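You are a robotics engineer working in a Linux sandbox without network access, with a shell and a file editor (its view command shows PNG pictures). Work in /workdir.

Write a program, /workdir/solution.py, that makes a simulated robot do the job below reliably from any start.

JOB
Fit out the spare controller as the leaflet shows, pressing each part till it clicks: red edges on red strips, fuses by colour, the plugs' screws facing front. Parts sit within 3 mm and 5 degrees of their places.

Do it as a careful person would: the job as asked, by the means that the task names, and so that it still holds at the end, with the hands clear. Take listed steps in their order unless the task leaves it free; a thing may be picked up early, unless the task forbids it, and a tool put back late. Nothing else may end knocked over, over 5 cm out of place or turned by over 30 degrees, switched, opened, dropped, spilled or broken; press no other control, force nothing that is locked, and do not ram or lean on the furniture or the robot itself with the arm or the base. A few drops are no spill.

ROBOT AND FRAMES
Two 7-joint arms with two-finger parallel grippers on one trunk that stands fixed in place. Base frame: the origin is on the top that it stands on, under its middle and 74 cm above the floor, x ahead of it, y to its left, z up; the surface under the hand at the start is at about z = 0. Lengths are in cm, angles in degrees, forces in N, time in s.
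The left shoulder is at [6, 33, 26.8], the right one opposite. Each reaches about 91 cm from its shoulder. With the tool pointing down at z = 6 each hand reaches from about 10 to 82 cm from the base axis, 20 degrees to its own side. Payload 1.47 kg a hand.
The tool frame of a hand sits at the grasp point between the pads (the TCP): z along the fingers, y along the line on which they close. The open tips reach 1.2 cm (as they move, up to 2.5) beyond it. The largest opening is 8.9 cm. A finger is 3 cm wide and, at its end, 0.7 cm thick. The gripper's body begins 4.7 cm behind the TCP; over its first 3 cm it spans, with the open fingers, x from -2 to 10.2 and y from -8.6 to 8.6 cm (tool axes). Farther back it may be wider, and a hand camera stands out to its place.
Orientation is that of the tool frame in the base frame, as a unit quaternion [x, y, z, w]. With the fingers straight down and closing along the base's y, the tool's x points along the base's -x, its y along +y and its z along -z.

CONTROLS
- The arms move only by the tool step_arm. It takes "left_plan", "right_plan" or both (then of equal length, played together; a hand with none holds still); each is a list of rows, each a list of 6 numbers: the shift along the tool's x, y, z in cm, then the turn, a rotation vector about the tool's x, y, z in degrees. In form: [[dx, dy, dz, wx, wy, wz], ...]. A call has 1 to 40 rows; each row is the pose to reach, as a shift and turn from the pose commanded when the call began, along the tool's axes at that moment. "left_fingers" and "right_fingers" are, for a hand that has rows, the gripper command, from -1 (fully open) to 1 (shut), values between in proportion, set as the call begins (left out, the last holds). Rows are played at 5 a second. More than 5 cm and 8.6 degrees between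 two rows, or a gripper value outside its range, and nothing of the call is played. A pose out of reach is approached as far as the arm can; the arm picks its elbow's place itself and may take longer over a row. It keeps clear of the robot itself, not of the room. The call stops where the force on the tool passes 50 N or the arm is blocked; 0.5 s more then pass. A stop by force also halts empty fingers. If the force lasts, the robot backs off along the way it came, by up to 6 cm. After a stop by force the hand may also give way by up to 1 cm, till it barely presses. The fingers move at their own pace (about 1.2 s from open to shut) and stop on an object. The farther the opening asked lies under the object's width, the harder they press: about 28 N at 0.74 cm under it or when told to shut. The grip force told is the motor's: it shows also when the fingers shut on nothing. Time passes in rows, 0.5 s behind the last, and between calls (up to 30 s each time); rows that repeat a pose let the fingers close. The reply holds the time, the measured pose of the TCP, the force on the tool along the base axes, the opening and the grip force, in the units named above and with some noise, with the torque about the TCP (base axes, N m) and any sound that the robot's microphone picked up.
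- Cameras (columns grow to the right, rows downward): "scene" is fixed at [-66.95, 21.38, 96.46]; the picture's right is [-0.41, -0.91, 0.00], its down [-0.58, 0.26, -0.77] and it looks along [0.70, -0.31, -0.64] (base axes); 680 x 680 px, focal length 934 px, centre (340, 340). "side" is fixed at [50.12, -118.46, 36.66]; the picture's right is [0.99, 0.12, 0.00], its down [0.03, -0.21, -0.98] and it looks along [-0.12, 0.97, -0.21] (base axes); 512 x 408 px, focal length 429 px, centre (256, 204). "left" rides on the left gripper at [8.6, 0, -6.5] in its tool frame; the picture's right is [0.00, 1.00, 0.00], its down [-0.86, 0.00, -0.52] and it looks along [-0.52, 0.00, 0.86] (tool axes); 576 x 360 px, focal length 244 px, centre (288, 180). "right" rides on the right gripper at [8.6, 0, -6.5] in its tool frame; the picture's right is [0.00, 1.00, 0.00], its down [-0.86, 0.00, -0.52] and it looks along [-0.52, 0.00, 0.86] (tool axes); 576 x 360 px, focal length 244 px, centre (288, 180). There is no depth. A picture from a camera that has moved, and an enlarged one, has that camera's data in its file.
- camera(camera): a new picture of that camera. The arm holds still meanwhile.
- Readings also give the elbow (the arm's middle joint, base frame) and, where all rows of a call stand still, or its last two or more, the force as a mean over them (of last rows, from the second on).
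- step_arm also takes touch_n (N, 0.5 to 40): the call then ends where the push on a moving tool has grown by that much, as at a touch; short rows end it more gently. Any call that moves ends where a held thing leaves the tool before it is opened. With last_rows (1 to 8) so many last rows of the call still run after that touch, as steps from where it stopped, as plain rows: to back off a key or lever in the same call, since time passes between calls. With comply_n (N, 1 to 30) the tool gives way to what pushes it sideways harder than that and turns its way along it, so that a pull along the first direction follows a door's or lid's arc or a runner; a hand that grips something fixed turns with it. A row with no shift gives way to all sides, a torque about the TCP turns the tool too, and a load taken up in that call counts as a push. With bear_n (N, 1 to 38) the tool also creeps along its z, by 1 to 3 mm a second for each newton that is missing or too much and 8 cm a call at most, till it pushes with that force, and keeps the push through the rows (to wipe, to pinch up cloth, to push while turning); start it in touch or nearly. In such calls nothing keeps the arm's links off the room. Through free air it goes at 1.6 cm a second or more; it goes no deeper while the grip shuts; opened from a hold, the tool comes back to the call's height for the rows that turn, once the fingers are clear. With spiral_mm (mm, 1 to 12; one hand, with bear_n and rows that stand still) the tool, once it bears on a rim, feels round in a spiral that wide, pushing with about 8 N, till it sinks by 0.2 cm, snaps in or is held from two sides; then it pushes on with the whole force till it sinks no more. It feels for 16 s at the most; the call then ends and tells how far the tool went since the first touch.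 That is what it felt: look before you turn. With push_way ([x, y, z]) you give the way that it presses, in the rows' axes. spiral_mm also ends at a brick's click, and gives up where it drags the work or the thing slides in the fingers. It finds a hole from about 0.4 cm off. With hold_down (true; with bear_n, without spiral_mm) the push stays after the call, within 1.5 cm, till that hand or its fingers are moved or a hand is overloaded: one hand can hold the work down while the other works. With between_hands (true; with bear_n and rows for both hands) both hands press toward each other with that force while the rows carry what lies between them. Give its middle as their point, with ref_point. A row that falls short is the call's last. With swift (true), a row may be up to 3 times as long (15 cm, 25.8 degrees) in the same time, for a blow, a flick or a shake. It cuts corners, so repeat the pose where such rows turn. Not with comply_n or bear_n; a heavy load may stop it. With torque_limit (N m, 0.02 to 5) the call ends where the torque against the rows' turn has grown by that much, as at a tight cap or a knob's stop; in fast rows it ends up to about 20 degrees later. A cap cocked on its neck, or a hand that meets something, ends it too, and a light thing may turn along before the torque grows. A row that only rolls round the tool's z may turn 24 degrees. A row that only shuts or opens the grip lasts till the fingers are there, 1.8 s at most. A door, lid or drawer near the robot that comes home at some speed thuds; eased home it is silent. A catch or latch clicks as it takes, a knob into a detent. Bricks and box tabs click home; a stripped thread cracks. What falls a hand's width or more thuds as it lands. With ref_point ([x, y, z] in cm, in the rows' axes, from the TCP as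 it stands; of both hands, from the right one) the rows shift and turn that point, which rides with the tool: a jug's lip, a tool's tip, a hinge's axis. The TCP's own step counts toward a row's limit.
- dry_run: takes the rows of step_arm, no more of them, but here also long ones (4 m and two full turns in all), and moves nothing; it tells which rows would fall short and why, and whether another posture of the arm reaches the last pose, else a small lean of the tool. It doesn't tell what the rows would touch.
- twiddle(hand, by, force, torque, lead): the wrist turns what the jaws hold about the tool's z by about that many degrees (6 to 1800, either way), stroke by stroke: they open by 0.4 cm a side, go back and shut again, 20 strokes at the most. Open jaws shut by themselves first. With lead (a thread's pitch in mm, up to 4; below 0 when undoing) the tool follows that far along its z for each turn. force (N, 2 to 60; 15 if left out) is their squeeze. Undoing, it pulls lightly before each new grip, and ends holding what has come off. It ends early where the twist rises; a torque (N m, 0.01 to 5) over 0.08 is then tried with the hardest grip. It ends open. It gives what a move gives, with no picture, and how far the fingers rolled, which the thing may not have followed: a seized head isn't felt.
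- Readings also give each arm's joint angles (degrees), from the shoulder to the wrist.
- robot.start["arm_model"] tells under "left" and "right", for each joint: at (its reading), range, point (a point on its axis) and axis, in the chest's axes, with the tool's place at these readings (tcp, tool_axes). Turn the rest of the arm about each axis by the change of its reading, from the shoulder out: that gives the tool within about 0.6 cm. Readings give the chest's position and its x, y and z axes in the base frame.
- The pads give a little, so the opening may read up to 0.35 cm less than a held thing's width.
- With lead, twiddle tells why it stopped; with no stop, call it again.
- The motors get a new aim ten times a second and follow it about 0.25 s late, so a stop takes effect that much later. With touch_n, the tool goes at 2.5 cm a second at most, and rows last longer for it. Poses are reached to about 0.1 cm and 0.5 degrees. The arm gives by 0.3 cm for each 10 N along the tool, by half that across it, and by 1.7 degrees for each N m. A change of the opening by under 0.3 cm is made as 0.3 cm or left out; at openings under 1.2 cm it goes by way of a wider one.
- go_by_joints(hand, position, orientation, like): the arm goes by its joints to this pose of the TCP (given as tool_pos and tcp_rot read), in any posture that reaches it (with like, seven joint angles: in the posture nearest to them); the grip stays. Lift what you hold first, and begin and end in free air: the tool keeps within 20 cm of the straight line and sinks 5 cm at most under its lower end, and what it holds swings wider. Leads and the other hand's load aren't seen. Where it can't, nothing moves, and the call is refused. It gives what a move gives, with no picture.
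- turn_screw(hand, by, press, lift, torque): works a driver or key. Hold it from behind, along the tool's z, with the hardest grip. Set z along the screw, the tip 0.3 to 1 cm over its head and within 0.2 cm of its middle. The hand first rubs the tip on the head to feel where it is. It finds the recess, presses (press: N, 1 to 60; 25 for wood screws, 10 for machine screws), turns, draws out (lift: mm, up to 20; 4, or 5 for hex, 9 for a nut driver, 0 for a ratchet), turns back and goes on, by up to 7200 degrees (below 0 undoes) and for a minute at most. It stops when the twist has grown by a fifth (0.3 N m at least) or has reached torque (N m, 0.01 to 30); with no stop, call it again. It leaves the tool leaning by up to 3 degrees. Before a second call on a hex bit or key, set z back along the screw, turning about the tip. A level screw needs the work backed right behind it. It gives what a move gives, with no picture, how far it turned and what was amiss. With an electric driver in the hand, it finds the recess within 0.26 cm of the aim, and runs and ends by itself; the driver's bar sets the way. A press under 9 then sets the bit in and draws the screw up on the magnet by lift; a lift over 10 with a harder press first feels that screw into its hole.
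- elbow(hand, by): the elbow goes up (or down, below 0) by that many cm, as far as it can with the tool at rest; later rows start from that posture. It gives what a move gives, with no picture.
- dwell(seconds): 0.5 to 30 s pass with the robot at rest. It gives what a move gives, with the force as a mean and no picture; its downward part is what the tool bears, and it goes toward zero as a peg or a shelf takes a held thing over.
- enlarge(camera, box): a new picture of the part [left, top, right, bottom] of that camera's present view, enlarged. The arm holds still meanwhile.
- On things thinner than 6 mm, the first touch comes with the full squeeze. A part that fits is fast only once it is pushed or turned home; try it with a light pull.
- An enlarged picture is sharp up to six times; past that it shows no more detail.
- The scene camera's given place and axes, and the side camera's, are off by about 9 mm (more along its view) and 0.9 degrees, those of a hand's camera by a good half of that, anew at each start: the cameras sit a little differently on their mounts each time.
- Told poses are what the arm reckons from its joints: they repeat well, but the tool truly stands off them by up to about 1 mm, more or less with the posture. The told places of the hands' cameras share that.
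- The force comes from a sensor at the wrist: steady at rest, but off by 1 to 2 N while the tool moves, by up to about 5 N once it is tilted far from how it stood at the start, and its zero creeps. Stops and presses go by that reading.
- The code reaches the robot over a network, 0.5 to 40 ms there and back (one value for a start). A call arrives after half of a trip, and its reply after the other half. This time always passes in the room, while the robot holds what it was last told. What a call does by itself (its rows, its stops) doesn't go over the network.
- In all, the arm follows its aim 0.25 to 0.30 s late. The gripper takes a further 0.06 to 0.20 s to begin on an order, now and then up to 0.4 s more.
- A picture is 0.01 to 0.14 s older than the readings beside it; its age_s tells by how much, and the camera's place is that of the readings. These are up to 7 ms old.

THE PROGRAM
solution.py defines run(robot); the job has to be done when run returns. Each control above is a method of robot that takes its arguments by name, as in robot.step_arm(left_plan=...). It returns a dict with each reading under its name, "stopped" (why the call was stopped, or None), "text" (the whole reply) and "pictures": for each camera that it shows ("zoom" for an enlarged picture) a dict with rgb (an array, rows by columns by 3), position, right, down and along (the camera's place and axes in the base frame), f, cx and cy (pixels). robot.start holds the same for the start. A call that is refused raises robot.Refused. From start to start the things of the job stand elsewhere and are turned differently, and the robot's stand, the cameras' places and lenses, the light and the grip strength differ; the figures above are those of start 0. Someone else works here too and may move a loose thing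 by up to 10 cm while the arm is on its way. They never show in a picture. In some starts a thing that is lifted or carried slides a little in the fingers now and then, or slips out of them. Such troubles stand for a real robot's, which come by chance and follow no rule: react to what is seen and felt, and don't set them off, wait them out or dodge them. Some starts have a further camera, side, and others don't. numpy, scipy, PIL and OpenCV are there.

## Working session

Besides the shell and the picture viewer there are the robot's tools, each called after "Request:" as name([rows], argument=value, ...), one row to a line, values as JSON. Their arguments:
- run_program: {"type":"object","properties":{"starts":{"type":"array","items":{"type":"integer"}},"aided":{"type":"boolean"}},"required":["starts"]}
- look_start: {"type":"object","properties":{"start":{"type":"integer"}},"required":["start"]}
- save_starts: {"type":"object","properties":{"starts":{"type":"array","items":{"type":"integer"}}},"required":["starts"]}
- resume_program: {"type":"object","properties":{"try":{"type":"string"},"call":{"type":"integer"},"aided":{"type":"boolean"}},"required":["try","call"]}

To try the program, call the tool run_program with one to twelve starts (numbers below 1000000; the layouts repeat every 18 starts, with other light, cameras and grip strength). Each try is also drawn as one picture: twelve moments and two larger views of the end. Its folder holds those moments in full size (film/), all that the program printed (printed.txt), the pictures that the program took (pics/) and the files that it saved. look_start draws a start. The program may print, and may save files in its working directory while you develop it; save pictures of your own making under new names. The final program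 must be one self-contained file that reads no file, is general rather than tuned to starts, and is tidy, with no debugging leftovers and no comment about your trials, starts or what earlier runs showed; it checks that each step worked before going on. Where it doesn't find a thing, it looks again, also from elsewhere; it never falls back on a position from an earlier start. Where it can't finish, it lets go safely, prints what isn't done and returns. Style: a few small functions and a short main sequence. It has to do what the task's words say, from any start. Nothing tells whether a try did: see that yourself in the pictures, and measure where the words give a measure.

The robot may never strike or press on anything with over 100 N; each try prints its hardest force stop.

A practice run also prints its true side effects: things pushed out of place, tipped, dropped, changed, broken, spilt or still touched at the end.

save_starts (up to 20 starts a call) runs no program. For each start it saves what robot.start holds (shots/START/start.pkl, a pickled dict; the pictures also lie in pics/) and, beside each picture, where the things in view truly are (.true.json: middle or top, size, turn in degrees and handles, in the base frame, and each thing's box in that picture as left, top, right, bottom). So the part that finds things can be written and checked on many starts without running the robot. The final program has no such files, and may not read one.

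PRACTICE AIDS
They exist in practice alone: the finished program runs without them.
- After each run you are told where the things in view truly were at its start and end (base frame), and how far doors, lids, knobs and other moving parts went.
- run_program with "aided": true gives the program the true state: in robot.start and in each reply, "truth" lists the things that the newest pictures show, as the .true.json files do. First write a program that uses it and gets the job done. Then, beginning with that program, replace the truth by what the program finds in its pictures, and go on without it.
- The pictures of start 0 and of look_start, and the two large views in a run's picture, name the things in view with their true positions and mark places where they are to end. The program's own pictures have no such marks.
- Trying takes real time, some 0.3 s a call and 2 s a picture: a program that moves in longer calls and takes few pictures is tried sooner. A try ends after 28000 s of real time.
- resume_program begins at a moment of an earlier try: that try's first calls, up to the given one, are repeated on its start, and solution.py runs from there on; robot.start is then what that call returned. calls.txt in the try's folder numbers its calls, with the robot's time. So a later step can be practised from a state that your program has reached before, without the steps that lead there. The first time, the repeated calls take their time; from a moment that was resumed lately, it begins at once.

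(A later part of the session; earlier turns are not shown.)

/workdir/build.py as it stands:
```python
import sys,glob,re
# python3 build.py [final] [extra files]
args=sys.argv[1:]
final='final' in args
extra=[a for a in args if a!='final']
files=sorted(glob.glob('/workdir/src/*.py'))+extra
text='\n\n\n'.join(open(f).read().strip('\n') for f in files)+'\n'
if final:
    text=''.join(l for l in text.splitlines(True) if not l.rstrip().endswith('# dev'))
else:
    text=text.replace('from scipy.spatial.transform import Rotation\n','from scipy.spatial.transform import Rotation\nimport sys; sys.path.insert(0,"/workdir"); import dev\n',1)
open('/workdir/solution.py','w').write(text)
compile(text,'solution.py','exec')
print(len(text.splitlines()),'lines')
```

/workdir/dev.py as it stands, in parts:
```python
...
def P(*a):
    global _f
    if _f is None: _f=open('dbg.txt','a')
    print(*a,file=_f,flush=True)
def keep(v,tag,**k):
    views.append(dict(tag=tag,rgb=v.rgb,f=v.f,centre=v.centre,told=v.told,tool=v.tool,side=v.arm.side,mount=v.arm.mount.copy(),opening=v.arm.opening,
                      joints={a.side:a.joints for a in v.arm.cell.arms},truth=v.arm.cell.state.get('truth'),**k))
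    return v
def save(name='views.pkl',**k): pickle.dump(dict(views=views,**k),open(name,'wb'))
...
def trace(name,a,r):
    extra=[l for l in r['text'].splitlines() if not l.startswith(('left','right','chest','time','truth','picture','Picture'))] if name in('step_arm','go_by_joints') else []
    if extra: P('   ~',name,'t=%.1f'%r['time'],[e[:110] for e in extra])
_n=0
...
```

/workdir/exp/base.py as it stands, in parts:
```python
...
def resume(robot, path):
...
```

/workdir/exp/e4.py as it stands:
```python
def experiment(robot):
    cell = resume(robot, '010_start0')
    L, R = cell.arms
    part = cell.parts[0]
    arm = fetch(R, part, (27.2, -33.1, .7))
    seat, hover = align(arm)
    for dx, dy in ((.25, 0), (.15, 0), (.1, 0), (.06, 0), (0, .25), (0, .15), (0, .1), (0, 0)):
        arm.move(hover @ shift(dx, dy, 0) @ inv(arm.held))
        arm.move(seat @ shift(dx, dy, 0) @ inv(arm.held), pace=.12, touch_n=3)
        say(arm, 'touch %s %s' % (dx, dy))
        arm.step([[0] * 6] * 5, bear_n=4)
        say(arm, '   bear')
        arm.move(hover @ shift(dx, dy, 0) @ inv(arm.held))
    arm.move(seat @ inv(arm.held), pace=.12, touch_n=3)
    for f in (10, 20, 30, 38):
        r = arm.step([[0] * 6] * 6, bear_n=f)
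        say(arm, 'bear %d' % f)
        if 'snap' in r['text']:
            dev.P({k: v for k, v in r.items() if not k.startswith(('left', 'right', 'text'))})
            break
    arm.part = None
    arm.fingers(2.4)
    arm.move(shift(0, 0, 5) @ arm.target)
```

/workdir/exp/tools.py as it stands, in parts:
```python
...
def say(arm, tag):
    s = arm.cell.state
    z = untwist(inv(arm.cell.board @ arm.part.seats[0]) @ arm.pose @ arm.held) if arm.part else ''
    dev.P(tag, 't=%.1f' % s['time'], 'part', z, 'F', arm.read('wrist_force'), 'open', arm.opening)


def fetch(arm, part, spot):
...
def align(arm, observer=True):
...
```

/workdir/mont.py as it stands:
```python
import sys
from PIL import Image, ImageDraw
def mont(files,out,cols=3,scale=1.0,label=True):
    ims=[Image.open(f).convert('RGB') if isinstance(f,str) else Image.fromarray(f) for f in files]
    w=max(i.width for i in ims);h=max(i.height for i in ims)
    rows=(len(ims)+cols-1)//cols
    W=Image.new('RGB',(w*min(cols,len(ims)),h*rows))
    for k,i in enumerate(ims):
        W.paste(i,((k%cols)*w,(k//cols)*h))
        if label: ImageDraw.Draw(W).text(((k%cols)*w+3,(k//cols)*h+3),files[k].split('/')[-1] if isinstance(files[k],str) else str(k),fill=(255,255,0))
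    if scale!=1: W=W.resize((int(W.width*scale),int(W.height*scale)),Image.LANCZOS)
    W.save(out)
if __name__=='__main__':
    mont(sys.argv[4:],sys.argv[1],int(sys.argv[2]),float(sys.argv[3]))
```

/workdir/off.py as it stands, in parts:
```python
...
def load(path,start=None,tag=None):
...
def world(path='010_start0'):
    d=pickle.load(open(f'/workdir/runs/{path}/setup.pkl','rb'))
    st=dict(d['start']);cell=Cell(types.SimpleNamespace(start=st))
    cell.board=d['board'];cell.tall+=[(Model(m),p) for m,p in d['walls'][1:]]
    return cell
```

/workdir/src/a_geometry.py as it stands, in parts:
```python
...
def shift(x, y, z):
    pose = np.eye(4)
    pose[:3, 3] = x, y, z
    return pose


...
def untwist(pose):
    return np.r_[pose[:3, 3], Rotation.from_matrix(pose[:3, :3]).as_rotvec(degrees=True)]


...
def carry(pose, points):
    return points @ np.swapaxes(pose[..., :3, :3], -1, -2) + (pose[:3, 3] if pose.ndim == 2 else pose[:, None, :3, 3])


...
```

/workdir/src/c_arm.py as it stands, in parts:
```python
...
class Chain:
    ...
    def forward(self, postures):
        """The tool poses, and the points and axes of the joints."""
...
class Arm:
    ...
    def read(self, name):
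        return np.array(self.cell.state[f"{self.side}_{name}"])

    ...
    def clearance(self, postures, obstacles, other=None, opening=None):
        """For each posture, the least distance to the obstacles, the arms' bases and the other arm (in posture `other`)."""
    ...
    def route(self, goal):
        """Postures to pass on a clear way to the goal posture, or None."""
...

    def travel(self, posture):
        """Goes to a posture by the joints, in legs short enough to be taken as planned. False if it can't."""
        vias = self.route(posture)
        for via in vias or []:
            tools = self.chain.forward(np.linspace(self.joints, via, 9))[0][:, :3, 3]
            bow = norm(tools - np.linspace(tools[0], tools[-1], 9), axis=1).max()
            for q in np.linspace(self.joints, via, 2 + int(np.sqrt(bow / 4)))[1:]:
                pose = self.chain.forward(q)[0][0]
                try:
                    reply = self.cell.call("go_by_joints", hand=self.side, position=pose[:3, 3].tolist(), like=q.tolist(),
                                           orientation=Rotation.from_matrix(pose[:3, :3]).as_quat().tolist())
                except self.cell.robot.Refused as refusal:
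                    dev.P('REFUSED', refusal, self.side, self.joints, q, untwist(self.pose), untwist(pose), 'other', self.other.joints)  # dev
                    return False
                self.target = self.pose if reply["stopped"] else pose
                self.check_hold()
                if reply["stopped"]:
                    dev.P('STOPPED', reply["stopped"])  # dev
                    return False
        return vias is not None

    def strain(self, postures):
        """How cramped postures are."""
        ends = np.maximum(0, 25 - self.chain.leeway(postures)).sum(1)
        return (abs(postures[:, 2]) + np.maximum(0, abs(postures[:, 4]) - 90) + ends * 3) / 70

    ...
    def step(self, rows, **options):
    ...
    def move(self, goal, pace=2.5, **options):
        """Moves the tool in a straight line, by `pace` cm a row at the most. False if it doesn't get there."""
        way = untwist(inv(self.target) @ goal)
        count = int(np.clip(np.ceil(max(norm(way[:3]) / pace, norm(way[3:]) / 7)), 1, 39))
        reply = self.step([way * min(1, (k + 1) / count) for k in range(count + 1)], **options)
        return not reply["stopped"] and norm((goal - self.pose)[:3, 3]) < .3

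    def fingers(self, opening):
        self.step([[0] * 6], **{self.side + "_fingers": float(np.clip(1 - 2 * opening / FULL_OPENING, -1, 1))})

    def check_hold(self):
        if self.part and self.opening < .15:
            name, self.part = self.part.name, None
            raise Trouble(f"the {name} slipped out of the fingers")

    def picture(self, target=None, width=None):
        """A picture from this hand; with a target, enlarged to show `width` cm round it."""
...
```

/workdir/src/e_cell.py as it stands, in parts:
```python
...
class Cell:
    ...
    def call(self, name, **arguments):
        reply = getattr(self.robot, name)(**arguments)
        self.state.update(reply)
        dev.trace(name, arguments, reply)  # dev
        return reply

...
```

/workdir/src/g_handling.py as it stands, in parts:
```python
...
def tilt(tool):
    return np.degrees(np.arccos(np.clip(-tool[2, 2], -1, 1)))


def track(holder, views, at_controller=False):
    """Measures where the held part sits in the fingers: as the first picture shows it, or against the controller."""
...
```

```bash
cd /workdir && cat runs/019_start0/dbg.txt
```

```text
True [ 14.4 -19.5  20.6 141.5 108.6  21.9  34. ]
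direct ok None [ 35.5  11.9  18.8 108.8 137.6 -20.3  32.3] [ 0.115  0.005 -0.15   0.059 -0.009 -0.017  0.003]
back ok None [ 14.1 -19.6  20.5 141.6 107.4  22.5  35.2] [-0.2 -0.1 -0.1  0.1 -0.7  0.4  0.7]
direct ok None [ 31.4  12.   24.3 109.9 131.9 -20.9  38.2] [-3.985  0.105  5.35   1.159 -5.709 -0.617  5.903]
back ok None [ 14.6 -19.5  20.5 141.5 108.9  21.7  33.9] [ 0.3  0.  -0.1  0.   0.8 -0.4 -0.6]
direct ok None [ 34.7  12.   20.  108.8 136.6 -20.7  33.5] [-0.685  0.105  1.05   0.059 -1.009 -0.417  1.203]
back ok None [ 14.8 -19.5  20.1 141.5 107.5  22.   34.8] [ 0.5  0.  -0.5  0.  -0.6 -0.1  0.3]
t=0.00 ok None [ 14.9 -19.6  20.1 141.6 107.6  22.   34.7] [ 0.6 -0.1 -0.5  0.1 -0.5 -0.1  0.2]
t=0.12 ok None [ 14.8 -15.9  22.2 137.6 111.4  17.5  35. ] [-2.136 -0.324  1.806  0.195 -0.389  0.698  0.775]
t=0.25 ok None [ 18.6 -11.9  21.1 133.5 114.9  11.8  34.5] [-0.971 -0.249  0.913  0.19  -0.577  0.296  0.551]
t=0.38 ok None [ 18.6  -8.   23.3 129.4 119.    6.7  34. ] [-3.607 -0.273  3.319  0.185 -0.166  0.494  0.326]
t=0.50 ok None [ 19.1  -4.   25.5 125.2 122.9   1.   33.8] [-5.742 -0.197  5.725  0.08   0.046  0.091  0.401]
t=0.62 ok None [ 20.    0.2  27.2 121.2 125.3  -4.3  34.5] [-7.478  0.078  7.631  0.174 -1.243  0.089  1.377]
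t=0.75 ok None [ 27.3   4.1  22.  116.7 131.6  -9.9  31.1] [-2.814  0.054  2.637 -0.231  1.368 -0.213 -1.748]
t=0.88 ok None [ 31.    8.   21.2 113.1 132.8 -15.2  34. ] [-1.749  0.029  2.044  0.264 -1.12  -0.215  1.428]
t=1.00 ok None [ 33.1  11.9  22.1 109.5 133.7 -20.5  36.4] [-2.285  0.005  3.15   0.759 -3.909 -0.217  4.103]
a ok None [ 14.6 -19.5  20.3 141.5 107.7  22.   34.7] [ 0.3  0.  -0.3  0.  -0.4 -0.1  0.2]
b ok None [ 34.9  12.   19.6 108.7 137.1 -40.6  32.8] [-0.485  0.105  0.65  -0.041 -0.509 -0.317  0.503]
a ok None [ 14.4 -19.5  20.6 141.5 108.3  21.8  34.3] [ 0.1  0.   0.   0.   0.2 -0.3 -0.2]
a ok None [ 15.9 -29.3  19.6 141.6  67.5  61.2  34.9] [ 1.6  0.2 -1.   0.1 -0.6 -0.9  0.4]
b ok None [ 34.   11.8  20.5 109.  137.3 -40.2  32.5] [-1.385 -0.095  1.55   0.259 -0.309  0.083  0.203]
a ok None [ 15.2 -29.7  20.1 141.8  68.   61.4  34.7] [ 0.9 -0.2 -0.5  0.3 -0.1 -0.7  0.2]
```

```bash
cd /workdir && tail -3 runs/017_start0/calls.txt; cat > exp/e5.py <<'E'
def experiment(robot):
    cell = resume(robot, '010_start0')
    L, R = cell.arms
    def go(arm, q, tag=''):
        pose = arm.chain.forward(q)[0][0]
        try:
            r = cell.call("go_by_joints", hand=arm.side, position=pose[:3, 3].tolist(), orientation=Rotation.from_matrix(pose[:3, :3]).as_quat().tolist(), like=list(q))
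            dev.P(tag, 'ok', r['stopped'], arm.joints, arm.joints - q)
            return True
        except robot.Refused as e:
            dev.P(tag, 'refused', e, q)
    q1 = np.array([14.3, -19.5, 20.6, 141.5, 108.1, 22.1, 34.5])
    q2 = np.array([35.385, 11.895, 18.95, 108.741, 137.609, -20.283, 32.297])
    dev.P(L.joints, R.joints)
    for k in range(3):
        go(L, q2, 'direct')
        go(L, q1, 'back')
    for t in np.linspace(0, 1, 9):
        go(L, q1 + t * (q2 - q1), 't=%.2f' % t)
    go(L, q1, 'back')
    for j in range(7):
        q = q1.copy(); q[j] = q2[j]
        go(L, q, 'only %d' % j)
        go(L, q1, 'back')
E
python3 build.py exp/base.py exp/tools.py exp/e5.py
```

```text
59 88.7 s go_by_joints
60 90.2 s go_by_joints
61 92.0 s go_by_joints
1101 lines
```

Request:
resume_program(try="017_start0", call=61)

```text
start 0: the program ran to its end; ended at 120 s after 30 calls; force stops 0; side effects: cb driver1 is still touched; picture: runs/020_start0/film.png
truly, at the start (base frame, cm): stepper driver middle [27.2, -33.1, 0.7], turned 84.0 degrees; stepper driver middle [43.8, -23.6, 0.7], turned 151.0 degrees; stepper driver middle [22.8, -1.5, 0.7], turned 107.0 degrees; stepper driver middle [20.5, -27.1, 0.7], turned -97.0 degrees; stepper driver middle [20.3, 20.1, 0.7], turned 130.0 degrees; processor board middle [37.1, -7.0, 0.7], turned 48.0 degrees; relay middle [10.3, 2.7, 0.9], turned 160.0 degrees; red fuse middle [53.1, -37.1, 1.4], turned -74.0 degrees; yellow fuse middle [52.0, -33.2, 1.4], turned -74.0 degrees; small terminal plug middle [44.6, -29.8, 0.7], turned 1.0 degrees; medium terminal plug middle [43.1, -13.9, 1.1], turned -44.0 degrees; large terminal plug middle [47.9, -26.6, 1.1], turned -54.0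 degrees; fan bridge middle [72.6, -30.2, 2.2], turned -107.0 degrees; fan middle [41.0, -37.4, 0.8], turned -138.0 degrees; controller leaflet middle [56.4, -1.9, 13.3], turned -54.0 degrees; fuse holder middle [52.5, -35.1, 0.6], turned -74.0 degrees
truly, at the end (base frame, cm): stepper driver middle [48.2, 0.6, 28.9], turned -110.0 degrees; stepper driver middle [43.8, -23.6, 0.7], turned 151.0 degrees; stepper driver middle [22.8, -1.5, 0.7], turned 107.0 degrees; stepper driver middle [20.5, -27.1, 0.7], turned -97.0 degrees; stepper driver middle [20.3, 20.1, 0.7], turned 130.0 degrees; processor board middle [37.1, -7.0, 0.7], turned 48.0 degrees; relay middle [10.3, 2.7, 0.9], turned 160.0 degrees; red fuse middle [53.1, -37.1, 1.4], turned -74.0 degrees; yellow fuse middle [52.0, -33.2, 1.4], turned -74.0 degrees; small terminal plug middle [44.6, -29.8, 0.7], turned 1.0 degrees; medium terminal plug middle [43.1, -13.9, 1.1], turned -44.0 degrees; large terminal plug middle [47.9, -26.6, 1.1], turned -54.0 degrees; fan bridge middle [72.6, -30.2, 2.2], turned -107.0 degrees; fan middle [41.0, -37.4, 0.8], turned -138.0 degrees; controller leaflet middle [57.9, -0.3, 13.3], turned -59.0 degrees
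```

```bash
cd /workdir && cat runs/020_start0/dbg.txt
```

```text
[ 14.3 -19.5  20.6 141.5 108.1  22.1  34.5] [-34.5 -48.5  -3.  130.2  -2.   98.2  93.1]
direct refused it found no way there; nothing moved [ 35.385  11.895  18.95  108.741 137.609 -20.283  32.297]
back ok None [ 14.3 -19.6  20.6 141.6 108.   22.2  34.5] [ 0.  -0.1  0.   0.1 -0.1  0.1  0. ]
direct refused it found no way there; nothing moved [ 35.385  11.895  18.95  108.741 137.609 -20.283  32.297]
back ok None [ 14.3 -19.6  20.6 141.6 108.   22.2  34.5] [ 0.  -0.1  0.   0.1 -0.1  0.1  0. ]
direct refused it found no way there; nothing moved [ 35.385  11.895  18.95  108.741 137.609 -20.283  32.297]
back ok None [ 14.3 -19.6  20.6 141.6 108.   22.2  34.5] [ 0.  -0.1  0.   0.1 -0.1  0.1  0. ]
t=0.00 ok None [ 14.3 -19.6  20.6 141.6 108.   22.2  34.5] [ 0.  -0.1  0.   0.1 -0.1  0.1  0. ]
t=0.12 ok None [ 14.4 -16.   22.9 137.6 111.2  17.2  35.4] [-2.536 -0.424  2.506  0.195 -0.589  0.398  1.175]
t=0.25 ok None [ 18.7 -11.8  21.1 133.3 115.9  11.3  33.6] [-0.871 -0.149  0.913 -0.01   0.423 -0.204 -0.349]
t=0.38 ok None [ 19.1  -8.   23.  129.5 118.1   6.5  34.9] [-3.107 -0.273  3.019  0.285 -1.066  0.294  1.226]
t=0.50 ok None [ 19.3  -3.9  25.3 125.  123.1   0.9  33.2] [-5.543 -0.097  5.525 -0.12   0.245 -0.009 -0.198]
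t=0.62 ok None [ 20.1  -0.1  26.8 120.8 128.2  -4.5  31.3] [-7.378 -0.222  7.231 -0.226  1.657 -0.111 -1.823]
t=0.75 ok None [ 25.4   4.3  24.6 117.2 129.3 -10.2  33.7] [-4.714  0.254  5.238  0.269 -0.932 -0.513  0.852]
t=0.88 ok None [ 29.9   7.8  22.5 113.4 129.9 -15.2  36.7] [-2.849 -0.171  3.344  0.564 -4.02  -0.215  4.128]
t=1.00 ok None [ 29.7  12.3  25.8 109.2 133.3 -21.3  36.1] [-5.685  0.405  6.85   0.459 -4.309 -1.017  3.803]
back refused it found no way there; nothing moved [ 14.3 -19.5  20.6 141.5 108.1  22.1  34.5]
only 0 refused it found no way there; nothing moved [ 35.385 -19.5    20.6   141.5   108.1    22.1    34.5  ]
back refused it found no way there; nothing moved [ 14.3 -19.5  20.6 141.5 108.1  22.1  34.5]
only 1 ok None [ 14.7  11.8  20.2 141.6 108.3  22.1  34.6] [ 0.4   -0.095 -0.4    0.1    0.2    0.     0.1  ]
back ok None [ 15.  -19.6  20.  141.6 107.9  21.7  34.8] [ 0.7 -0.1 -0.6  0.1 -0.2 -0.4  0.3]
only 2 ok None [ 14.2 -19.5  18.7 141.5 107.2  22.5  35.1] [-0.1   0.   -0.25  0.   -0.9   0.4   0.6 ]
back ok None [ 15.1 -19.5  19.9 141.6 107.9  21.9  34.6] [ 0.8  0.  -0.7  0.1 -0.2 -0.2  0.1]
only 3 ok None [ 14.7 -19.4  20.3 108.8 108.   22.   34.2] [ 0.4    0.1   -0.3    0.059 -0.1   -0.1   -0.3  ]
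back ok None [ 15.8 -19.3  19.1 141.6 108.4  21.9  33.7] [ 1.5  0.2 -1.5  0.1  0.3 -0.2 -0.8]
only 4 ok None [ 14.6 -19.5  20.3 141.5 137.5  21.9  34.7] [ 0.3    0.    -0.3    0.    -0.109 -0.2    0.2  ]
back ok None [ 16.4 -19.4  18.9 141.5 108.5  21.2  33.9] [ 2.1  0.1 -1.7  0.   0.4 -0.9 -0.6]
only 5 ok None [ 14.3 -19.7  20.9 142.1 106.6 -20.3  36.3] [ 0.    -0.2    0.3    0.6   -1.5   -0.017  1.8  ]
back ok None [ 14.9 -19.4  20.  141.5 108.2  22.   34.3] [ 0.6  0.1 -0.6  0.   0.1 -0.1 -0.2]
only 6 ok None [ 14.7 -19.5  20.4 141.5 108.9  21.8  31.6] [ 0.4    0.    -0.2    0.     0.8   -0.3   -0.697]
back ok None [ 14.9 -19.4  20.  141.5 108.   22.1  34.5] [ 0.6  0.1 -0.6  0.  -0.1  0.   0. ]
```

```bash
cd /workdir && python3 - <<'E'
from off import *
c=world();L=c.arms[0]
q1 = np.array([14.3, -19.5, 20.6, 141.5, 108.1, 22.1, 34.5])
q2 = np.array([35.385, 11.895, 18.95, 108.741, 137.609, -20.283, 32.297])
def rep(a,b,tag):
    qs=np.linspace(a,b,21)
    T=L.chain.forward(qs)[0];p=T[:,:3,3]
    lf=c.tall[1];w=c.tall[2]
    print(tag,'bow',norm(p-np.linspace(p[0],p[-1],21),axis=1).max().round(1),'sink',(min(p[0,2],p[-1,2])-p[:,2].min()).round(2),'z',p[::5,2].round(1),'tilt',[round(tilt(t)) for t in T[::5]],'leaf',L.clearance(qs,[lf],False,1.3).min().round(1),'wall',L.clearance(qs,[w],False,1.3).min().round(1),'other',L.clearance(qs,[c.tall[0]],np.array([-34.5,-48.5,-3,130.2,-2,98.2,93.1]),1.3).min().round(1))
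rep(q1,q2,'REF')
q=q1.copy();q[0]=q2[0];rep(q2,q,'REF')
for j in range(1,7):
    q=q1.copy();q[j]=q2[j];rep(q1,q,'ok%d'%j)
E
```

```text
REF bow 3.6 sink 0.0 z [30.3 30.3 28.9 26.4 23.1] tilt [63, 62, 59, 53, 45] leaf 3.6 wall 8.7 other 13.4
REF bow 3.5 sink 0.0 z [23.1 26.4 28.9 30.3 30.3] tilt [45, 53, 59, 62, 63] leaf 8.7 wall 11.1 other 13.4
ok1 bow 1.8 sink 0.0 z [30.3 23.8 17.5 11.3  5.4] tilt [63, 57, 52, 47, 42] leaf -2.7 wall 7.4 other 15.4
ok2 bow 0.0 sink 0.0 z [30.3 30.3 30.3 30.4 30.4] tilt [63, 63, 64, 64, 64] leaf 2.9 wall 7.7 other 15.7
ok3 bow 2.5 sink 0.0 z [30.3 38.3 46.6 55.2 63.8] tilt [63, 71, 79, 86, 94] leaf 3.6 wall 8.7 other 15.7
ok4 bow 0.1 sink 0.0 z [30.3 30.5 30.7 30.9 31.1] tilt [63, 66, 68, 70, 72] leaf 3.6 wall 8.7 other 15.7
ok5 bow 1.7 sink 0.88 z [30.3 29.6 29.4 29.7 30.5] tilt [63, 60, 57, 56, 56] leaf -0.3 wall -0.6 other 15.7
ok6 bow 0.0 sink 0.0 z [30.3 30.3 30.3 30.3 30.3] tilt [63, 63, 63, 63, 63] leaf 3.5 wall 8.4 other 15.7
```

```bash
cd /workdir && python3 - <<'E'
s=open('src/c_arm.py').read()
a=s.index('    def travel(self, posture):'); b=s.index('    def strain(self, postures):')
s=s[:a]+'''    def swing(self, posture):
        """Goes straight to a posture by the joints; in halves where the tool's way bows much or the move is refused."""
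        start = self.joints
        tools = self.chain.forward(np.linspace(start, posture, 9))[0]
        if norm((tools - np.linspace(tools[0], tools[-1], 9))[:, :3, 3], axis=1).max() < 6:
            try:
                reply = self.cell.call("go_by_joints", hand=self.side, position=tools[-1, :3, 3].tolist(), like=posture.tolist(),
                                       orientation=Rotation.from_matrix(tools[-1, :3, :3]).as_quat().tolist())
                self.target = self.pose if reply["stopped"] else tools[-1]
                self.check_hold()
                return not reply["stopped"]
            except self.cell.robot.Refused:
                dev.P('REFUSED', self.side, start, posture)  # dev
                if abs(posture - start).max() < 12:
                    return False
        return self.swing((start + posture) / 2) and self.swing(posture)

    def travel(self, posture):
        """Goes to a posture by a clear way. False if it can't."""
        vias = self.route(posture)
        return vias is not None and all(self.swing(via) for via in vias)

'''+s[b:]
open('src/c_arm.py','w').write(s)
E
python3 build.py exp/base.py exp/tools.py exp/e4.py
```

```text
1101 lines
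```

Request:
resume_program(try="010_start0", call=36)

```text
start 0: the program ran to its end; ended at 158 s after 75 calls; force stops 0; side effects: none; picture: runs/021_start0/film.png
truly, at the start (base frame, cm): stepper driver middle [27.2, -33.1, 0.7], turned 84.0 degrees; stepper driver middle [43.8, -23.6, 0.7], turned 151.0 degrees; stepper driver middle [22.8, -1.5, 0.7], turned 107.0 degrees; stepper driver middle [20.5, -27.1, 0.7], turned -97.0 degrees; stepper driver middle [20.3, 20.1, 0.7], turned 130.0 degrees; processor board middle [37.1, -7.0, 0.7], turned 48.0 degrees; relay middle [10.3, 2.7, 0.9], turned 160.0 degrees; red fuse middle [53.1, -37.1, 1.4], turned -74.0 degrees; yellow fuse middle [52.0, -33.2, 1.4], turned -74.0 degrees; small terminal plug middle [44.6, -29.8, 0.7], turned 1.0 degrees; medium terminal plug middle [43.1, -13.9, 1.1], turned -44.0 degrees; large terminal plug middle [47.9, -26.6, 1.1], turned -54.0 degrees; fan bridge middle [72.6, -30.2, 2.2], turned -107.0 degrees; fan middle [41.0, -37.4, 0.8], turned -138.0 degrees; controller leaflet middle [56.4, -1.9, 13.3], turned -54.0 degrees; fuse holder middle [52.5, -35.1, 0.6], turned -74.0 degrees
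truly, at the end (base frame, cm): stepper driver middle [25.8, -12.9, 3.2], turned -45.0 degrees; stepper driver middle [43.8, -23.6, 0.7], turned 151.0 degrees; stepper driver middle [22.8, -1.5, 0.7], turned 107.0 degrees; stepper driver middle [20.5, -27.1, 0.7], turned -97.0 degrees; stepper driver middle [20.3, 20.1, 0.7], turned 130.0 degrees; processor board middle [37.1, -7.0, 0.7], turned 48.0 degrees; relay middle [10.3, 2.7, 0.9], turned 160.0 degrees; red fuse middle [53.1, -37.1, 1.4], turned -74.0 degrees; yellow fuse middle [52.0, -33.2, 1.4], turned -74.0 degrees; small terminal plug middle [44.6, -29.8, 0.7], turned 1.0 degrees; medium terminal plug middle [43.1, -13.9, 1.1], turned -44.0 degrees; large terminal plug middle [47.9, -26.6, 1.1], turned -54.0 degrees; fan bridge middle [72.6, -30.2, 2.2], turned -107.0 degrees; fan middle [41.0, -37.4, 0.8], turned -138.0 degrees; fuse holder middle [52.5, -35.1, 0.6], turned -74.0 degrees; controller leaflet middle [56.4, -1.9, 13.3], turned -54.0 degrees
```

```bash
cd /workdir && tail -n +5 runs/021_start0/dbg.txt | cut -c1-250
```

```text
grasp 2.05 2.03 28.0 [0.  0.1 0.5]
track [[0.07, 0.07, -0.01, 0.73, -0.27, 0.53], [0.0, 0.0, -0.0, 0.0, 0.0, -0.0], [-0.05, -0.05, -0.01, -0.01, -0.02, 0.02]] [0.794 0.691]
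   [o001]
take 1.31 1.3 [ 0.  -0.4  0.3] [-0.2 -0.2 -0.2] [0. 0. 0. 0. 0. 0.]
REFUSED left [ 21.7  -3.3  22.3 125.1 122.7   1.6  32.3] [ 38.904  20.002  19.919 100.765 144.982 -30.228  31.131]
(35, np.float64(84.82143050285961), 90)
track [[0.07, 0.06, -0.07, 1.32, 2.94, 0.27], [-0.04, 0.0, 0.01, -0.12, 0.06, 0.11]] [0.654 0.79 ]
   [o002]
track [[0.05, 0.06, -0.07, 0.55, 0.81, -0.5], [-0.04, 0.0, 0.01, -0.11, 0.06, 0.11], [-0.04, -0.03, 0.0, -0.16, -0.03, -0.14]] [0.577 0.787 0.738 0.808]
   [o003]
track [[0.04, 0.04, -0.04, 0.52, 2.38, 0.49], [-0.05, -0.01, 0.02, -0.14, 0.07, 0.12]] [0.665 0.759]
   [o004]
track [[0.01, 0.03, -0.02, 0.16, -0.41, 0.21], [-0.05, -0.01, 0.02, -0.1, 0.06, 0.12], [-0.01, -0.05, 0.01, -0.15, -0.01, -0.14]] [0.627 0.75  0.756 0.814]
   [o005]
   ~ step_arm t=109.2 ['stopped in row 7 (left hand): the force on the tool changed by as much as was asked; the commanded pose now li']
touch 0.25 0 t=109.2 part [ 0.233 -0.046  0.624  0.034  0.164  0.225] F [-0.3 -0.3  0.3] open 1.31
   bear t=110.8 part [ 0.24  -0.053  0.624  0.034  0.164  0.225] F [-0.6  0.8  4.2] open 1.31
   ~ step_arm t=114.1 ['stopped in row 4 (left hand): the force on the tool changed by as much as was asked; the commanded pose now li']
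touch 0.15 0 t=114.1 part [ 0.12  -0.003  0.624  0.034  0.164  0.225] F [-0.3 -0.3  0.3] open 1.31
   bear t=115.6 part [ 0.127 -0.01   0.614  0.034  0.164  0.225] F [-0.8  0.8  3.9] open 1.31
   ~ step_arm t=118.8 ['stopped in row 4 (left hand): the force on the tool changed by as much as was asked; the commanded pose now li']
touch 0.1 0 t=118.8 part [ 0.134 -0.032  0.644  0.034  0.164  0.225] F [-0.3 -0.3 -0.1] open 1.31
   bear t=120.4 part [ 0.134 -0.046  0.604  0.034  0.164  0.225] F [-0.8  1.1  4. ] open 1.31
   ~ step_arm t=123.8 ['stopped in row 5 (left hand): the force on the tool changed by as much as was asked; the commanded pose now li']
touch 0.06 0 t=123.8 part [ 0.092 -0.046  0.654  0.034  0.164  0.225] F [ 0.  -0.4 -0.1] open 1.31
   bear t=125.3 part [ 0.084 -0.046  0.624 -0.178  0.076  0.224] F [-0.8 -0.6  4.7] open 1.31
   ~ step_arm t=128.6 ['stopped in row 4 (left hand): the force on the tool changed by as much as was asked; the commanded pose now li']
touch 0 0.25 t=128.6 part [-0.001  0.23   0.626  0.034  0.164  0.225] F [-0.2 -0.2  0.5] open 1.31
   bear t=130.2 part [0.006 0.223 0.626 0.034 0.164 0.225] F [-0.8  0.8  4.3] open 1.31
   ~ step_arm t=133.9 ['stopped in row 6 (left hand): the force on the tool changed by as much as was asked; the commanded pose now li']
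touch 0 0.15 t=133.9 part [ 0.059  0.119  0.635 -0.028  0.014  0.224] F [ 0.1 -0.7  0.3] open 1.29
   bear t=135.4 part [ 0.049  0.116  0.595  0.121 -0.049  0.374] F [ 0.8 -0.2  4.5] open 1.29
   ~ step_arm t=138.8 ['stopped in row 5 (left hand): the force on the tool changed by as much as was asked; the commanded pose now li']
touch 0 0.1 t=138.8 part [ 0.067  0.042  0.664 -0.028  0.014  0.224] F [ 0.2 -0.7  0.2] open 1.29
   bear t=140.3 part [ 0.059  0.049  0.574 -0.029  0.013  0.374] F [ 0.9 -0.9  3.5] open 1.29
   ~ step_arm t=143.7 ['stopped in row 5 (left hand): the force on the tool changed by as much as was asked; the commanded pose now li']
touch 0 0 t=143.7 part [-0.    -0.053  0.604  0.034  0.164  0.225] F [-0.2 -0.7  0.1] open 1.29
   bear t=145.3 part [-0.    -0.053  0.564  0.034  0.164  0.225] F [-0.7  0.7  3.8] open 1.29
   ~ step_arm t=147.8 ['stopped in row 5 (left hand): the force on the tool changed by as much as was asked; the commanded pose now li']
bear 10 t=149.6 part [ 0.006 -0.077  0.583 -0.222  0.182  0.225] F [-1.5  1.   9. ] open 1.29
bear 20 t=151.3 part [-0.    -0.025  0.554  0.034  0.163  0.375] F [-2.7  7.  21. ] open 1.31
bear 30 t=153.1 part [ 0.151  0.009  0.104 -0.24  -0.073  0.223] F [-2.4  8.7 29. ] open 1.36
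bear 38 t=154.9 part [ 0.158  0.006  0.074 -0.284  0.033  0.224] F [-3.4 12.  37.6] open 1.36
```

```bash
cd /workdir && python3 mont.py v/a.png 2 1.4 runs/021_start0/o005_track_0.png runs/021_start0/o005_track_1.png
```

```text
(no output)
```

View /workdir/v/a.png

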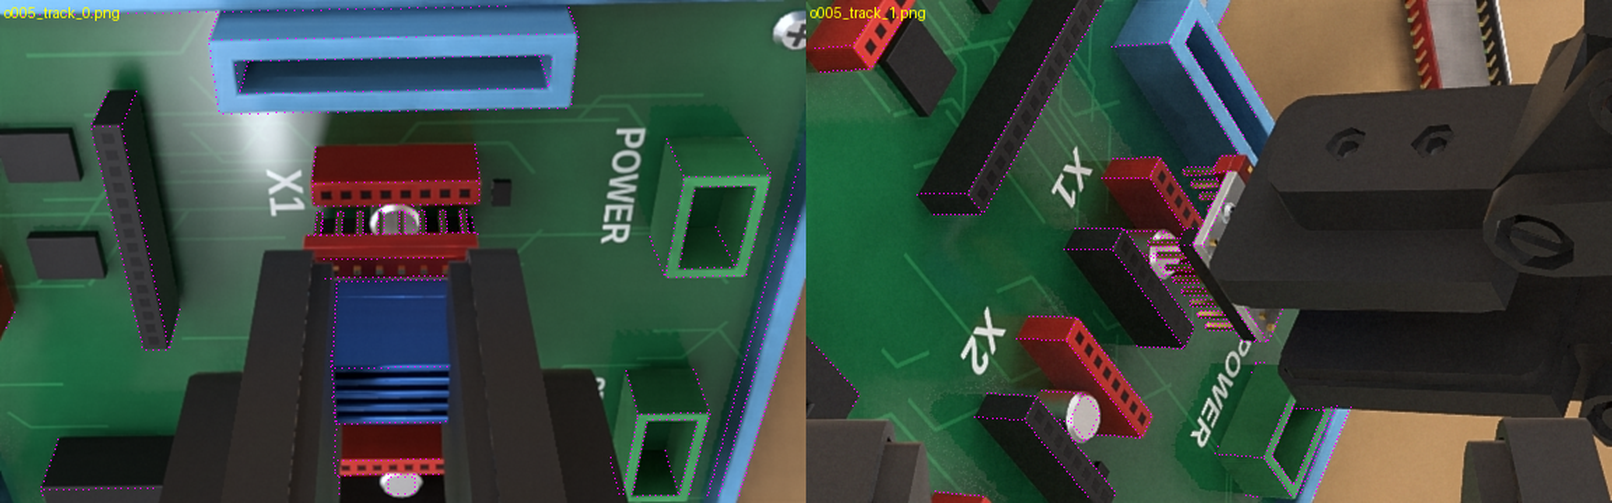

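```bash
cd /workdir && python3 - <<'E'
s=open('dev.py').read()
s=s.replace("[e[:110] for e in extra]","[e[:TW] for e in extra if not e.startswith('stops so far')]").replace("_f=None\n","_f=None\nTW=60\n",1)
s=s.replace("    if extra: P(","    extra=[e for e in extra if not e.startswith('stops so far')]\n    if extra: P(")
open('dev.py','w').write(s)
E
cat > exp/e4.py <<'E'
def experiment(robot):
    cell = resume(robot, '010_start0')
    dev.TW = 400
    L, R = cell.arms
    part = cell.parts[0]
    arm = fetch(R, part, (27.2, -33.1, .7))
    seat, hover = align(arm)
    dev.save('state.pkl', held=arm.held, target=arm.target)
    arm.move(seat @ inv(arm.held), pace=.12, touch_n=3)
    say(arm, 'touch')
    spot = carry(seat, part.model.middle * [1, 1, 0])
    def look(tag):
        views = [dev.keep(a.picture(spot, 5), tag) for a in (arm, arm.other)]
        h = arm.held
        track(arm, views, True)
        say(arm, 'seen ' + tag)
    look('touch')
    r = arm.step([[0] * 6] * 6, bear_n=12, spiral_mm=2)
    dev.P({k: v for k, v in r.items() if not k.startswith(('left', 'right', 'text', 'pictures'))})
    say(arm, 'spiral')
    look('spiral')
    for f in (18, 24, 30, 38):
        if 'snap' in r['text']:
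            break
        r = arm.step([[0] * 6] * 6, bear_n=f)
        say(arm, 'bear %d' % f)
    look('end')
    arm.part = None
    arm.fingers(2.4)
    arm.move(shift(0, 0, 5) @ arm.target)
E
python3 build.py exp/base.py exp/tools.py exp/e4.py
```

```text
1108 lines
```

Request:
resume_program(try="010_start0", call=36)

```text
start 0: the program ran to its end; ended at 138 s after 50 calls; force stops 0; side effects: none; picture: runs/022_start0/film.png
truly, at the start (base frame, cm): stepper driver middle [27.2, -33.1, 0.7], turned 84.0 degrees; stepper driver middle [43.8, -23.6, 0.7], turned 151.0 degrees; stepper driver middle [22.8, -1.5, 0.7], turned 107.0 degrees; stepper driver middle [20.5, -27.1, 0.7], turned -97.0 degrees; stepper driver middle [20.3, 20.1, 0.7], turned 130.0 degrees; processor board middle [37.1, -7.0, 0.7], turned 48.0 degrees; relay middle [10.3, 2.7, 0.9], turned 160.0 degrees; red fuse middle [53.1, -37.1, 1.4], turned -74.0 degrees; yellow fuse middle [52.0, -33.2, 1.4], turned -74.0 degrees; small terminal plug middle [44.6, -29.8, 0.7], turned 1.0 degrees; medium terminal plug middle [43.1, -13.9, 1.1], turned -44.0 degrees; large terminal plug middle [47.9, -26.6, 1.1], turned -54.0 degrees; fan bridge middle [72.6, -30.2, 2.2], turned -107.0 degrees; fan middle [41.0, -37.4, 0.8], turned -138.0 degrees; controller leaflet middle [56.4, -1.9, 13.3], turned -54.0 degrees; fuse holder middle [52.5, -35.1, 0.6], turned -74.0 degrees
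truly, at the end (base frame, cm): stepper driver middle [25.9, -12.8, 2.6], turned -46.0 degrees; stepper driver middle [43.8, -23.6, 0.7], turned 151.0 degrees; stepper driver middle [22.8, -1.5, 0.7], turned 107.0 degrees; stepper driver middle [20.5, -27.1, 0.7], turned -97.0 degrees; stepper driver middle [20.3, 20.1, 0.7], turned 130.0 degrees; processor board middle [37.1, -7.0, 0.7], turned 48.0 degrees; relay middle [10.3, 2.7, 0.9], turned 160.0 degrees; red fuse middle [53.1, -37.1, 1.4], turned -74.0 degrees; yellow fuse middle [52.0, -33.2, 1.4], turned -74.0 degrees; small terminal plug middle [44.6, -29.8, 0.7], turned 1.0 degrees; medium terminal plug middle [43.1, -13.9, 1.1], turned -44.0 degrees; large terminal plug middle [47.9, -26.6, 1.1], turned -54.0 degrees; fan bridge middle [72.6, -30.2, 2.2], turned -107.0 degrees; fan middle [41.0, -37.4, 0.8], turned -138.0 degrees; fuse holder middle [52.5, -35.1, 0.6], turned -74.0 degrees; controller leaflet middle [56.4, -1.9, 13.3], turned -54.0 degrees
```

```bash
cd /workdir && tail -n +11 runs/022_start0/dbg.txt | cut -c1-450
```

```text
track [[0.11, 0.06, -0.03, -1.36, 2.56, -0.56], [-0.07, -0.01, -0.01, -0.15, 0.07, 0.09]] [0.678 0.785]
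   [o002]
track [[0.08, 0.08, -0.01, -0.44, 0.21, -0.51], [-0.07, -0.01, -0.01, -0.16, 0.07, 0.09], [-0.04, -0.05, 0.0, -0.13, -0.01, -0.12]] [0.546 0.783 0.772 0.82 ]
   [o003]
track [[-0.01, 0.05, -0.0, 0.96, 2.39, 0.37], [-0.06, 0.02, 0.01, -0.12, 0.07, 0.11]] [0.71  0.771]
   [o004]
track [[-0.02, 0.04, 0.01, 0.47, -0.17, -0.26], [-0.06, 0.02, 0.01, -0.1, 0.06, 0.12], [-0.02, -0.05, 0.0, -0.14, -0.02, -0.12]] [0.658 0.769 0.784 0.811]
   [o005]
   ~ step_arm t=106.6 ["stopped in row 6 (left hand): the force on the tool changed by as much as was asked; the commanded pose now lies on the row's line, as far along as the tool got"]
touch t=106.6 part [-0.001  0.03   0.627  0.169 -0.023 -0.107] F [-0.2 -0.5  0.3] open 1.31
track [[-0.0, -0.02, 0.0, 0.41, -0.02, 0.46], [-0.05, 0.01, -0.01, -0.03, 0.05, 0.09], [-0.02, -0.05, 0.01, -0.14, -0.02, -0.1]] [0.653 0.83  0.755 0.821]
   [o006]
seen touch t=106.6 part [-0.     0.002  0.626 -0.238 -0.034 -0.57 ] F [-0.2 -0.5  0.3] open 1.31
   ~ step_arm t=125.4 ['the left tool went since the first touch: [0.02, 0.0, -0.2]']
{'stopped': None, 'time': 125.4, 'the left tool went since the first touch': [0.02, 0.0, -0.2], 'chest position': [-0.01, 0.0, 26.8], 'chest axes': [[1.0, 0.0, 0.0001], [0.0, 1.0, 0.0], [-0.0001, 0.0, 1.0]]}
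spiral t=125.4 part [ 0.066 -0.008  0.336 -0.512 -0.266 -1.189] F [-0.2 -0.1  8.6] open 1.31
track [[0.05, 0.0, -0.02, 0.24, 0.5, 0.16], [-0.04, -0.0, -0.02, -0.04, 0.03, 0.12], [-0.02, -0.05, 0.0, -0.15, -0.03, -0.11]] [0.814 0.853 0.744 0.825]
   [o007]
seen spiral t=125.4 part [ 0.008 -0.01   0.354 -0.739  0.243 -1.347] F [-0.2 -0.1  8.6] open 1.31
bear 18 t=128.7 part [ 0.014 -0.018  0.344 -0.744  0.236 -0.579] F [-1.1  1.5 17.5] open 1.31
bear 24 t=130.5 part [ 0.082 -0.028  0.224 -0.595  0.172 -0.474] F [-1.8  2.9 24.1] open 1.31
bear 30 t=132.2 part [ 0.153 -0.03  -0.096 -0.552  0.065 -0.324] F [-1.6  5.2 29.9] open 1.31
   ~ step_arm t=134.0 ['heard: snap']
bear 38 t=134.0 part [ 0.132 -0.002 -0.556 -0.595  0.172 -0.474] F [-2.5  8.2 38.4] open 1.29
track [[-0.09, -0.0, 0.0, -0.5, -0.0, -0.07], [-0.06, 0.01, -0.03, -0.08, 0.09, 0.08], [-0.03, -0.04, 0.0, -0.11, -0.03, -0.09]] [0.471 0.835 0.18  0.819]
   [o008]
seen end t=134.0 part [ 0.222  0.003 -0.559 -0.092  0.166 -0.403] F [-2.5  8.2 38.4] open 1.29
```

```bash
cd /workdir && awk '$2>98 && $2<108' runs/022_start0/calls.txt; cat > exp/e5.py <<'E'
def experiment(robot):
    import pickle
    cell = resume(robot, '010_start0')
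    dev.TW = 0
    L, R = cell.arms
    arm = L
    part = arm.part = cell.parts[0]
    d = pickle.load(open('/workdir/runs/022_start0/state.pkl', 'rb'))
    arm.held, arm.target = d['held'], d['target']
    seat = cell.board @ part.seats[0]
    hover = shift(0, 0, part.depth + .45) @ seat
    spot = carry(seat, part.model.middle * [1, 1, 0])
    for dx, dy in [(0, 0), (.04, 0), (-.04, 0), (.08, 0), (-.08, 0), (0, .04), (0, -.04), (0, .08), (0, -.08), (0, .12), (0, 0)]:
        arm.move(hover @ shift(dx, dy, .6) @ inv(arm.held))
        arm.move(seat @ shift(dx, dy, 0) @ inv(arm.held), pace=.2, touch_n=3)
        z0 = untwist(inv(seat) @ arm.pose @ arm.held)[2]
        arm.step([[0] * 6] * 10, bear_n=8)
        say(arm, '%5.2f %5.2f z0=%.2f' % (dx, dy, z0))
        h = arm.held
        track(arm, [a.picture(spot, 5) for a in (arm, arm.other)], True)
        say(arm, '                seen')
        arm.held = h
        arm.move(shift(0, 0, 1.2) @ arm.target)
E
python3 build.py exp/base.py exp/tools.py exp/e5.py
```

```text
68 101.3 s step_arm
69 101.3 s enlarge
70 101.4 s enlarge
71 104.8 s step_arm
72 106.6 s step_arm
73 106.6 s enlarge
74 106.6 s enlarge
1101 lines
```

Request:
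resume_program(try="022_start0", call=71)

```text
start 0: the program ran to its end; ended at 195 s after 66 calls; force stops 0; side effects: cb driver1 is still touched; picture: runs/023_start0/film.png
truly, at the start (base frame, cm): stepper driver middle [27.2, -33.1, 0.7], turned 84.0 degrees; stepper driver middle [43.8, -23.6, 0.7], turned 151.0 degrees; stepper driver middle [22.8, -1.5, 0.7], turned 107.0 degrees; stepper driver middle [20.5, -27.1, 0.7], turned -97.0 degrees; stepper driver middle [20.3, 20.1, 0.7], turned 130.0 degrees; processor board middle [37.1, -7.0, 0.7], turned 48.0 degrees; relay middle [10.3, 2.7, 0.9], turned 160.0 degrees; red fuse middle [53.1, -37.1, 1.4], turned -74.0 degrees; yellow fuse middle [52.0, -33.2, 1.4], turned -74.0 degrees; small terminal plug middle [44.6, -29.8, 0.7], turned 1.0 degrees; medium terminal plug middle [43.1, -13.9, 1.1], turned -44.0 degrees; large terminal plug middle [47.9, -26.6, 1.1], turned -54.0 degrees; fan bridge middle [72.6, -30.2, 2.2], turned -107.0 degrees; fan middle [41.0, -37.4, 0.8], turned -138.0 degrees; controller leaflet middle [56.4, -1.9, 13.3], turned -54.0 degrees; fuse holder middle [52.5, -35.1, 0.6], turned -74.0 degrees
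truly, at the end (base frame, cm): stepper driver middle [25.9, -12.8, 3.9], turned -46.0 degrees; stepper driver middle [43.8, -23.6, 0.7], turned 151.0 degrees; stepper driver middle [22.8, -1.5, 0.7], turned 107.0 degrees; stepper driver middle [20.5, -27.1, 0.7], turned -97.0 degrees; stepper driver middle [20.3, 20.1, 0.7], turned 130.0 degrees; processor board middle [37.1, -7.0, 0.7], turned 48.0 degrees; relay middle [10.3, 2.7, 0.9], turned 160.0 degrees; red fuse middle [53.1, -37.1, 1.4], turned -74.0 degrees; yellow fuse middle [52.0, -33.2, 1.4], turned -74.0 degrees; small terminal plug middle [44.6, -29.8, 0.7], turned 1.0 degrees; medium terminal plug middle [43.1, -13.9, 1.1], turned -44.0 degrees; large terminal plug middle [47.9, -26.6, 1.1], turned -54.0 degrees; fan bridge middle [72.6, -30.2, 2.2], turned -107.0 degrees; fan middle [41.0, -37.4, 0.8], turned -138.0 degrees; fuse holder middle [52.5, -35.1, 0.6], turned -74.0 degrees; controller leaflet middle [56.4, -1.9, 13.3], turned -54.0 degrees
```

```bash
cd /workdir && grep -v -e '^track' -e '\[o0' -e '~' runs/023_start0/dbg.txt | cut -c1-450
```

```text
 0.00  0.00 z0=0.58 t=110.5 part [ 0.013 -0.022  0.507  0.126  0.083 -0.212] F [-1.2  2.1  7.8] open 1.31
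                seen t=110.5 part [ 0.    -0.035  0.508 -0.29   0.051 -0.905] F [-1.2  2.1  7.8] open 1.31
 0.04  0.00 z0=0.61 t=118.7 part [ 0.042 -0.036  0.557  0.126  0.083 -0.212] F [-1.1  2.1  7.9] open 1.31
                seen t=118.7 part [ 0.014 -0.071  0.547 -0.521  0.047 -1.144] F [-1.1  2.1  7.9] open 1.31
-0.04  0.00 z0=0.57 t=126.9 part [-0.022 -0.029  0.527  0.126  0.083 -0.212] F [-0.9  2.2  7.8] open 1.31
                seen t=126.9 part [ 0.009 -0.064  0.517 -0.61  -1.74  -0.859] F [-0.9  2.2  7.8] open 1.31
 0.08  0.00 z0=0.61 t=135.0 part [ 0.017 -0.032  0.517  0.189  0.233 -0.211] F [-2.6  3.1  8.3] open 1.29
                seen t=135.0 part [ 0.005 -0.042  0.516 -0.362  0.007 -0.991] F [-2.6  3.1  8.3] open 1.29
-0.08  0.00 z0=0.59 t=143.2 part [-0.036 -0.029  0.487  0.126  0.083 -0.212] F [-1.4  2.2  7.6] open 1.29
                seen t=143.2 part [ 0.016 -0.054  0.498 -0.446 -2.413 -1.216] F [-1.4  2.2  7.6] open 1.29
 0.00  0.04 z0=0.62 t=151.4 part [-0.061 -0.007  0.517  0.145  0.339 -0.211] F [-2.7  3.   8.3] open 1.29
                seen t=151.4 part [ 0.015 -0.039  0.513 -0.545 -2.158 -0.929] F [-2.7  3.   8.3] open 1.29
 0.00 -0.04 z0=0.63 t=159.6 part [-0.036 -0.058  0.536  0.125  0.083 -0.106] F [-1.1  2.3  7.7] open 1.29
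                seen t=159.6 part [ 0.017 -0.085  0.556 -0.483 -2.356 -1.196] F [-1.1  2.3  7.7] open 1.29
 0.00  0.08 z0=0.60 t=167.7 part [ 0.006  0.042  0.487  0.125  0.083 -0.106] F [-1.1  2.2  7.6] open 1.29
                seen t=167.7 part [ 0.009  0.008  0.503 -0.58  -1.074 -1.073] F [-1.1  2.2  7.6] open 1.29
 0.00 -0.08 z0=0.60 t=176.0 part [-0.008 -0.09   0.576  0.169 -0.023 -0.107] F [-1.1  2.5  7.4] open 1.29
                seen t=176.0 part [ 0.013 -0.111  0.581 -0.595 -1.33  -0.983] F [-1.1  2.5  7.4] open 1.29
 0.00  0.12 z0=0.61 t=184.1 part [ 0.031  0.133  0.588  0.232  0.126 -0.106] F [-1.2  1.8  7.5] open 1.29
                seen t=184.1 part [ 0.017  0.1    0.584 -0.49  -0.709 -1.259] F [-1.2  1.8  7.5] open 1.29
 0.00  0.00 z0=0.57 t=192.3 part [ 0.02  -0.029  0.527  0.125  0.083 -0.106] F [-1.2  2.3  7.6] open 1.29
                seen t=192.3 part [ 0.016 -0.057  0.526 -0.453 -0.665 -1.415] F [-1.2  2.3  7.6] open 1.29
```

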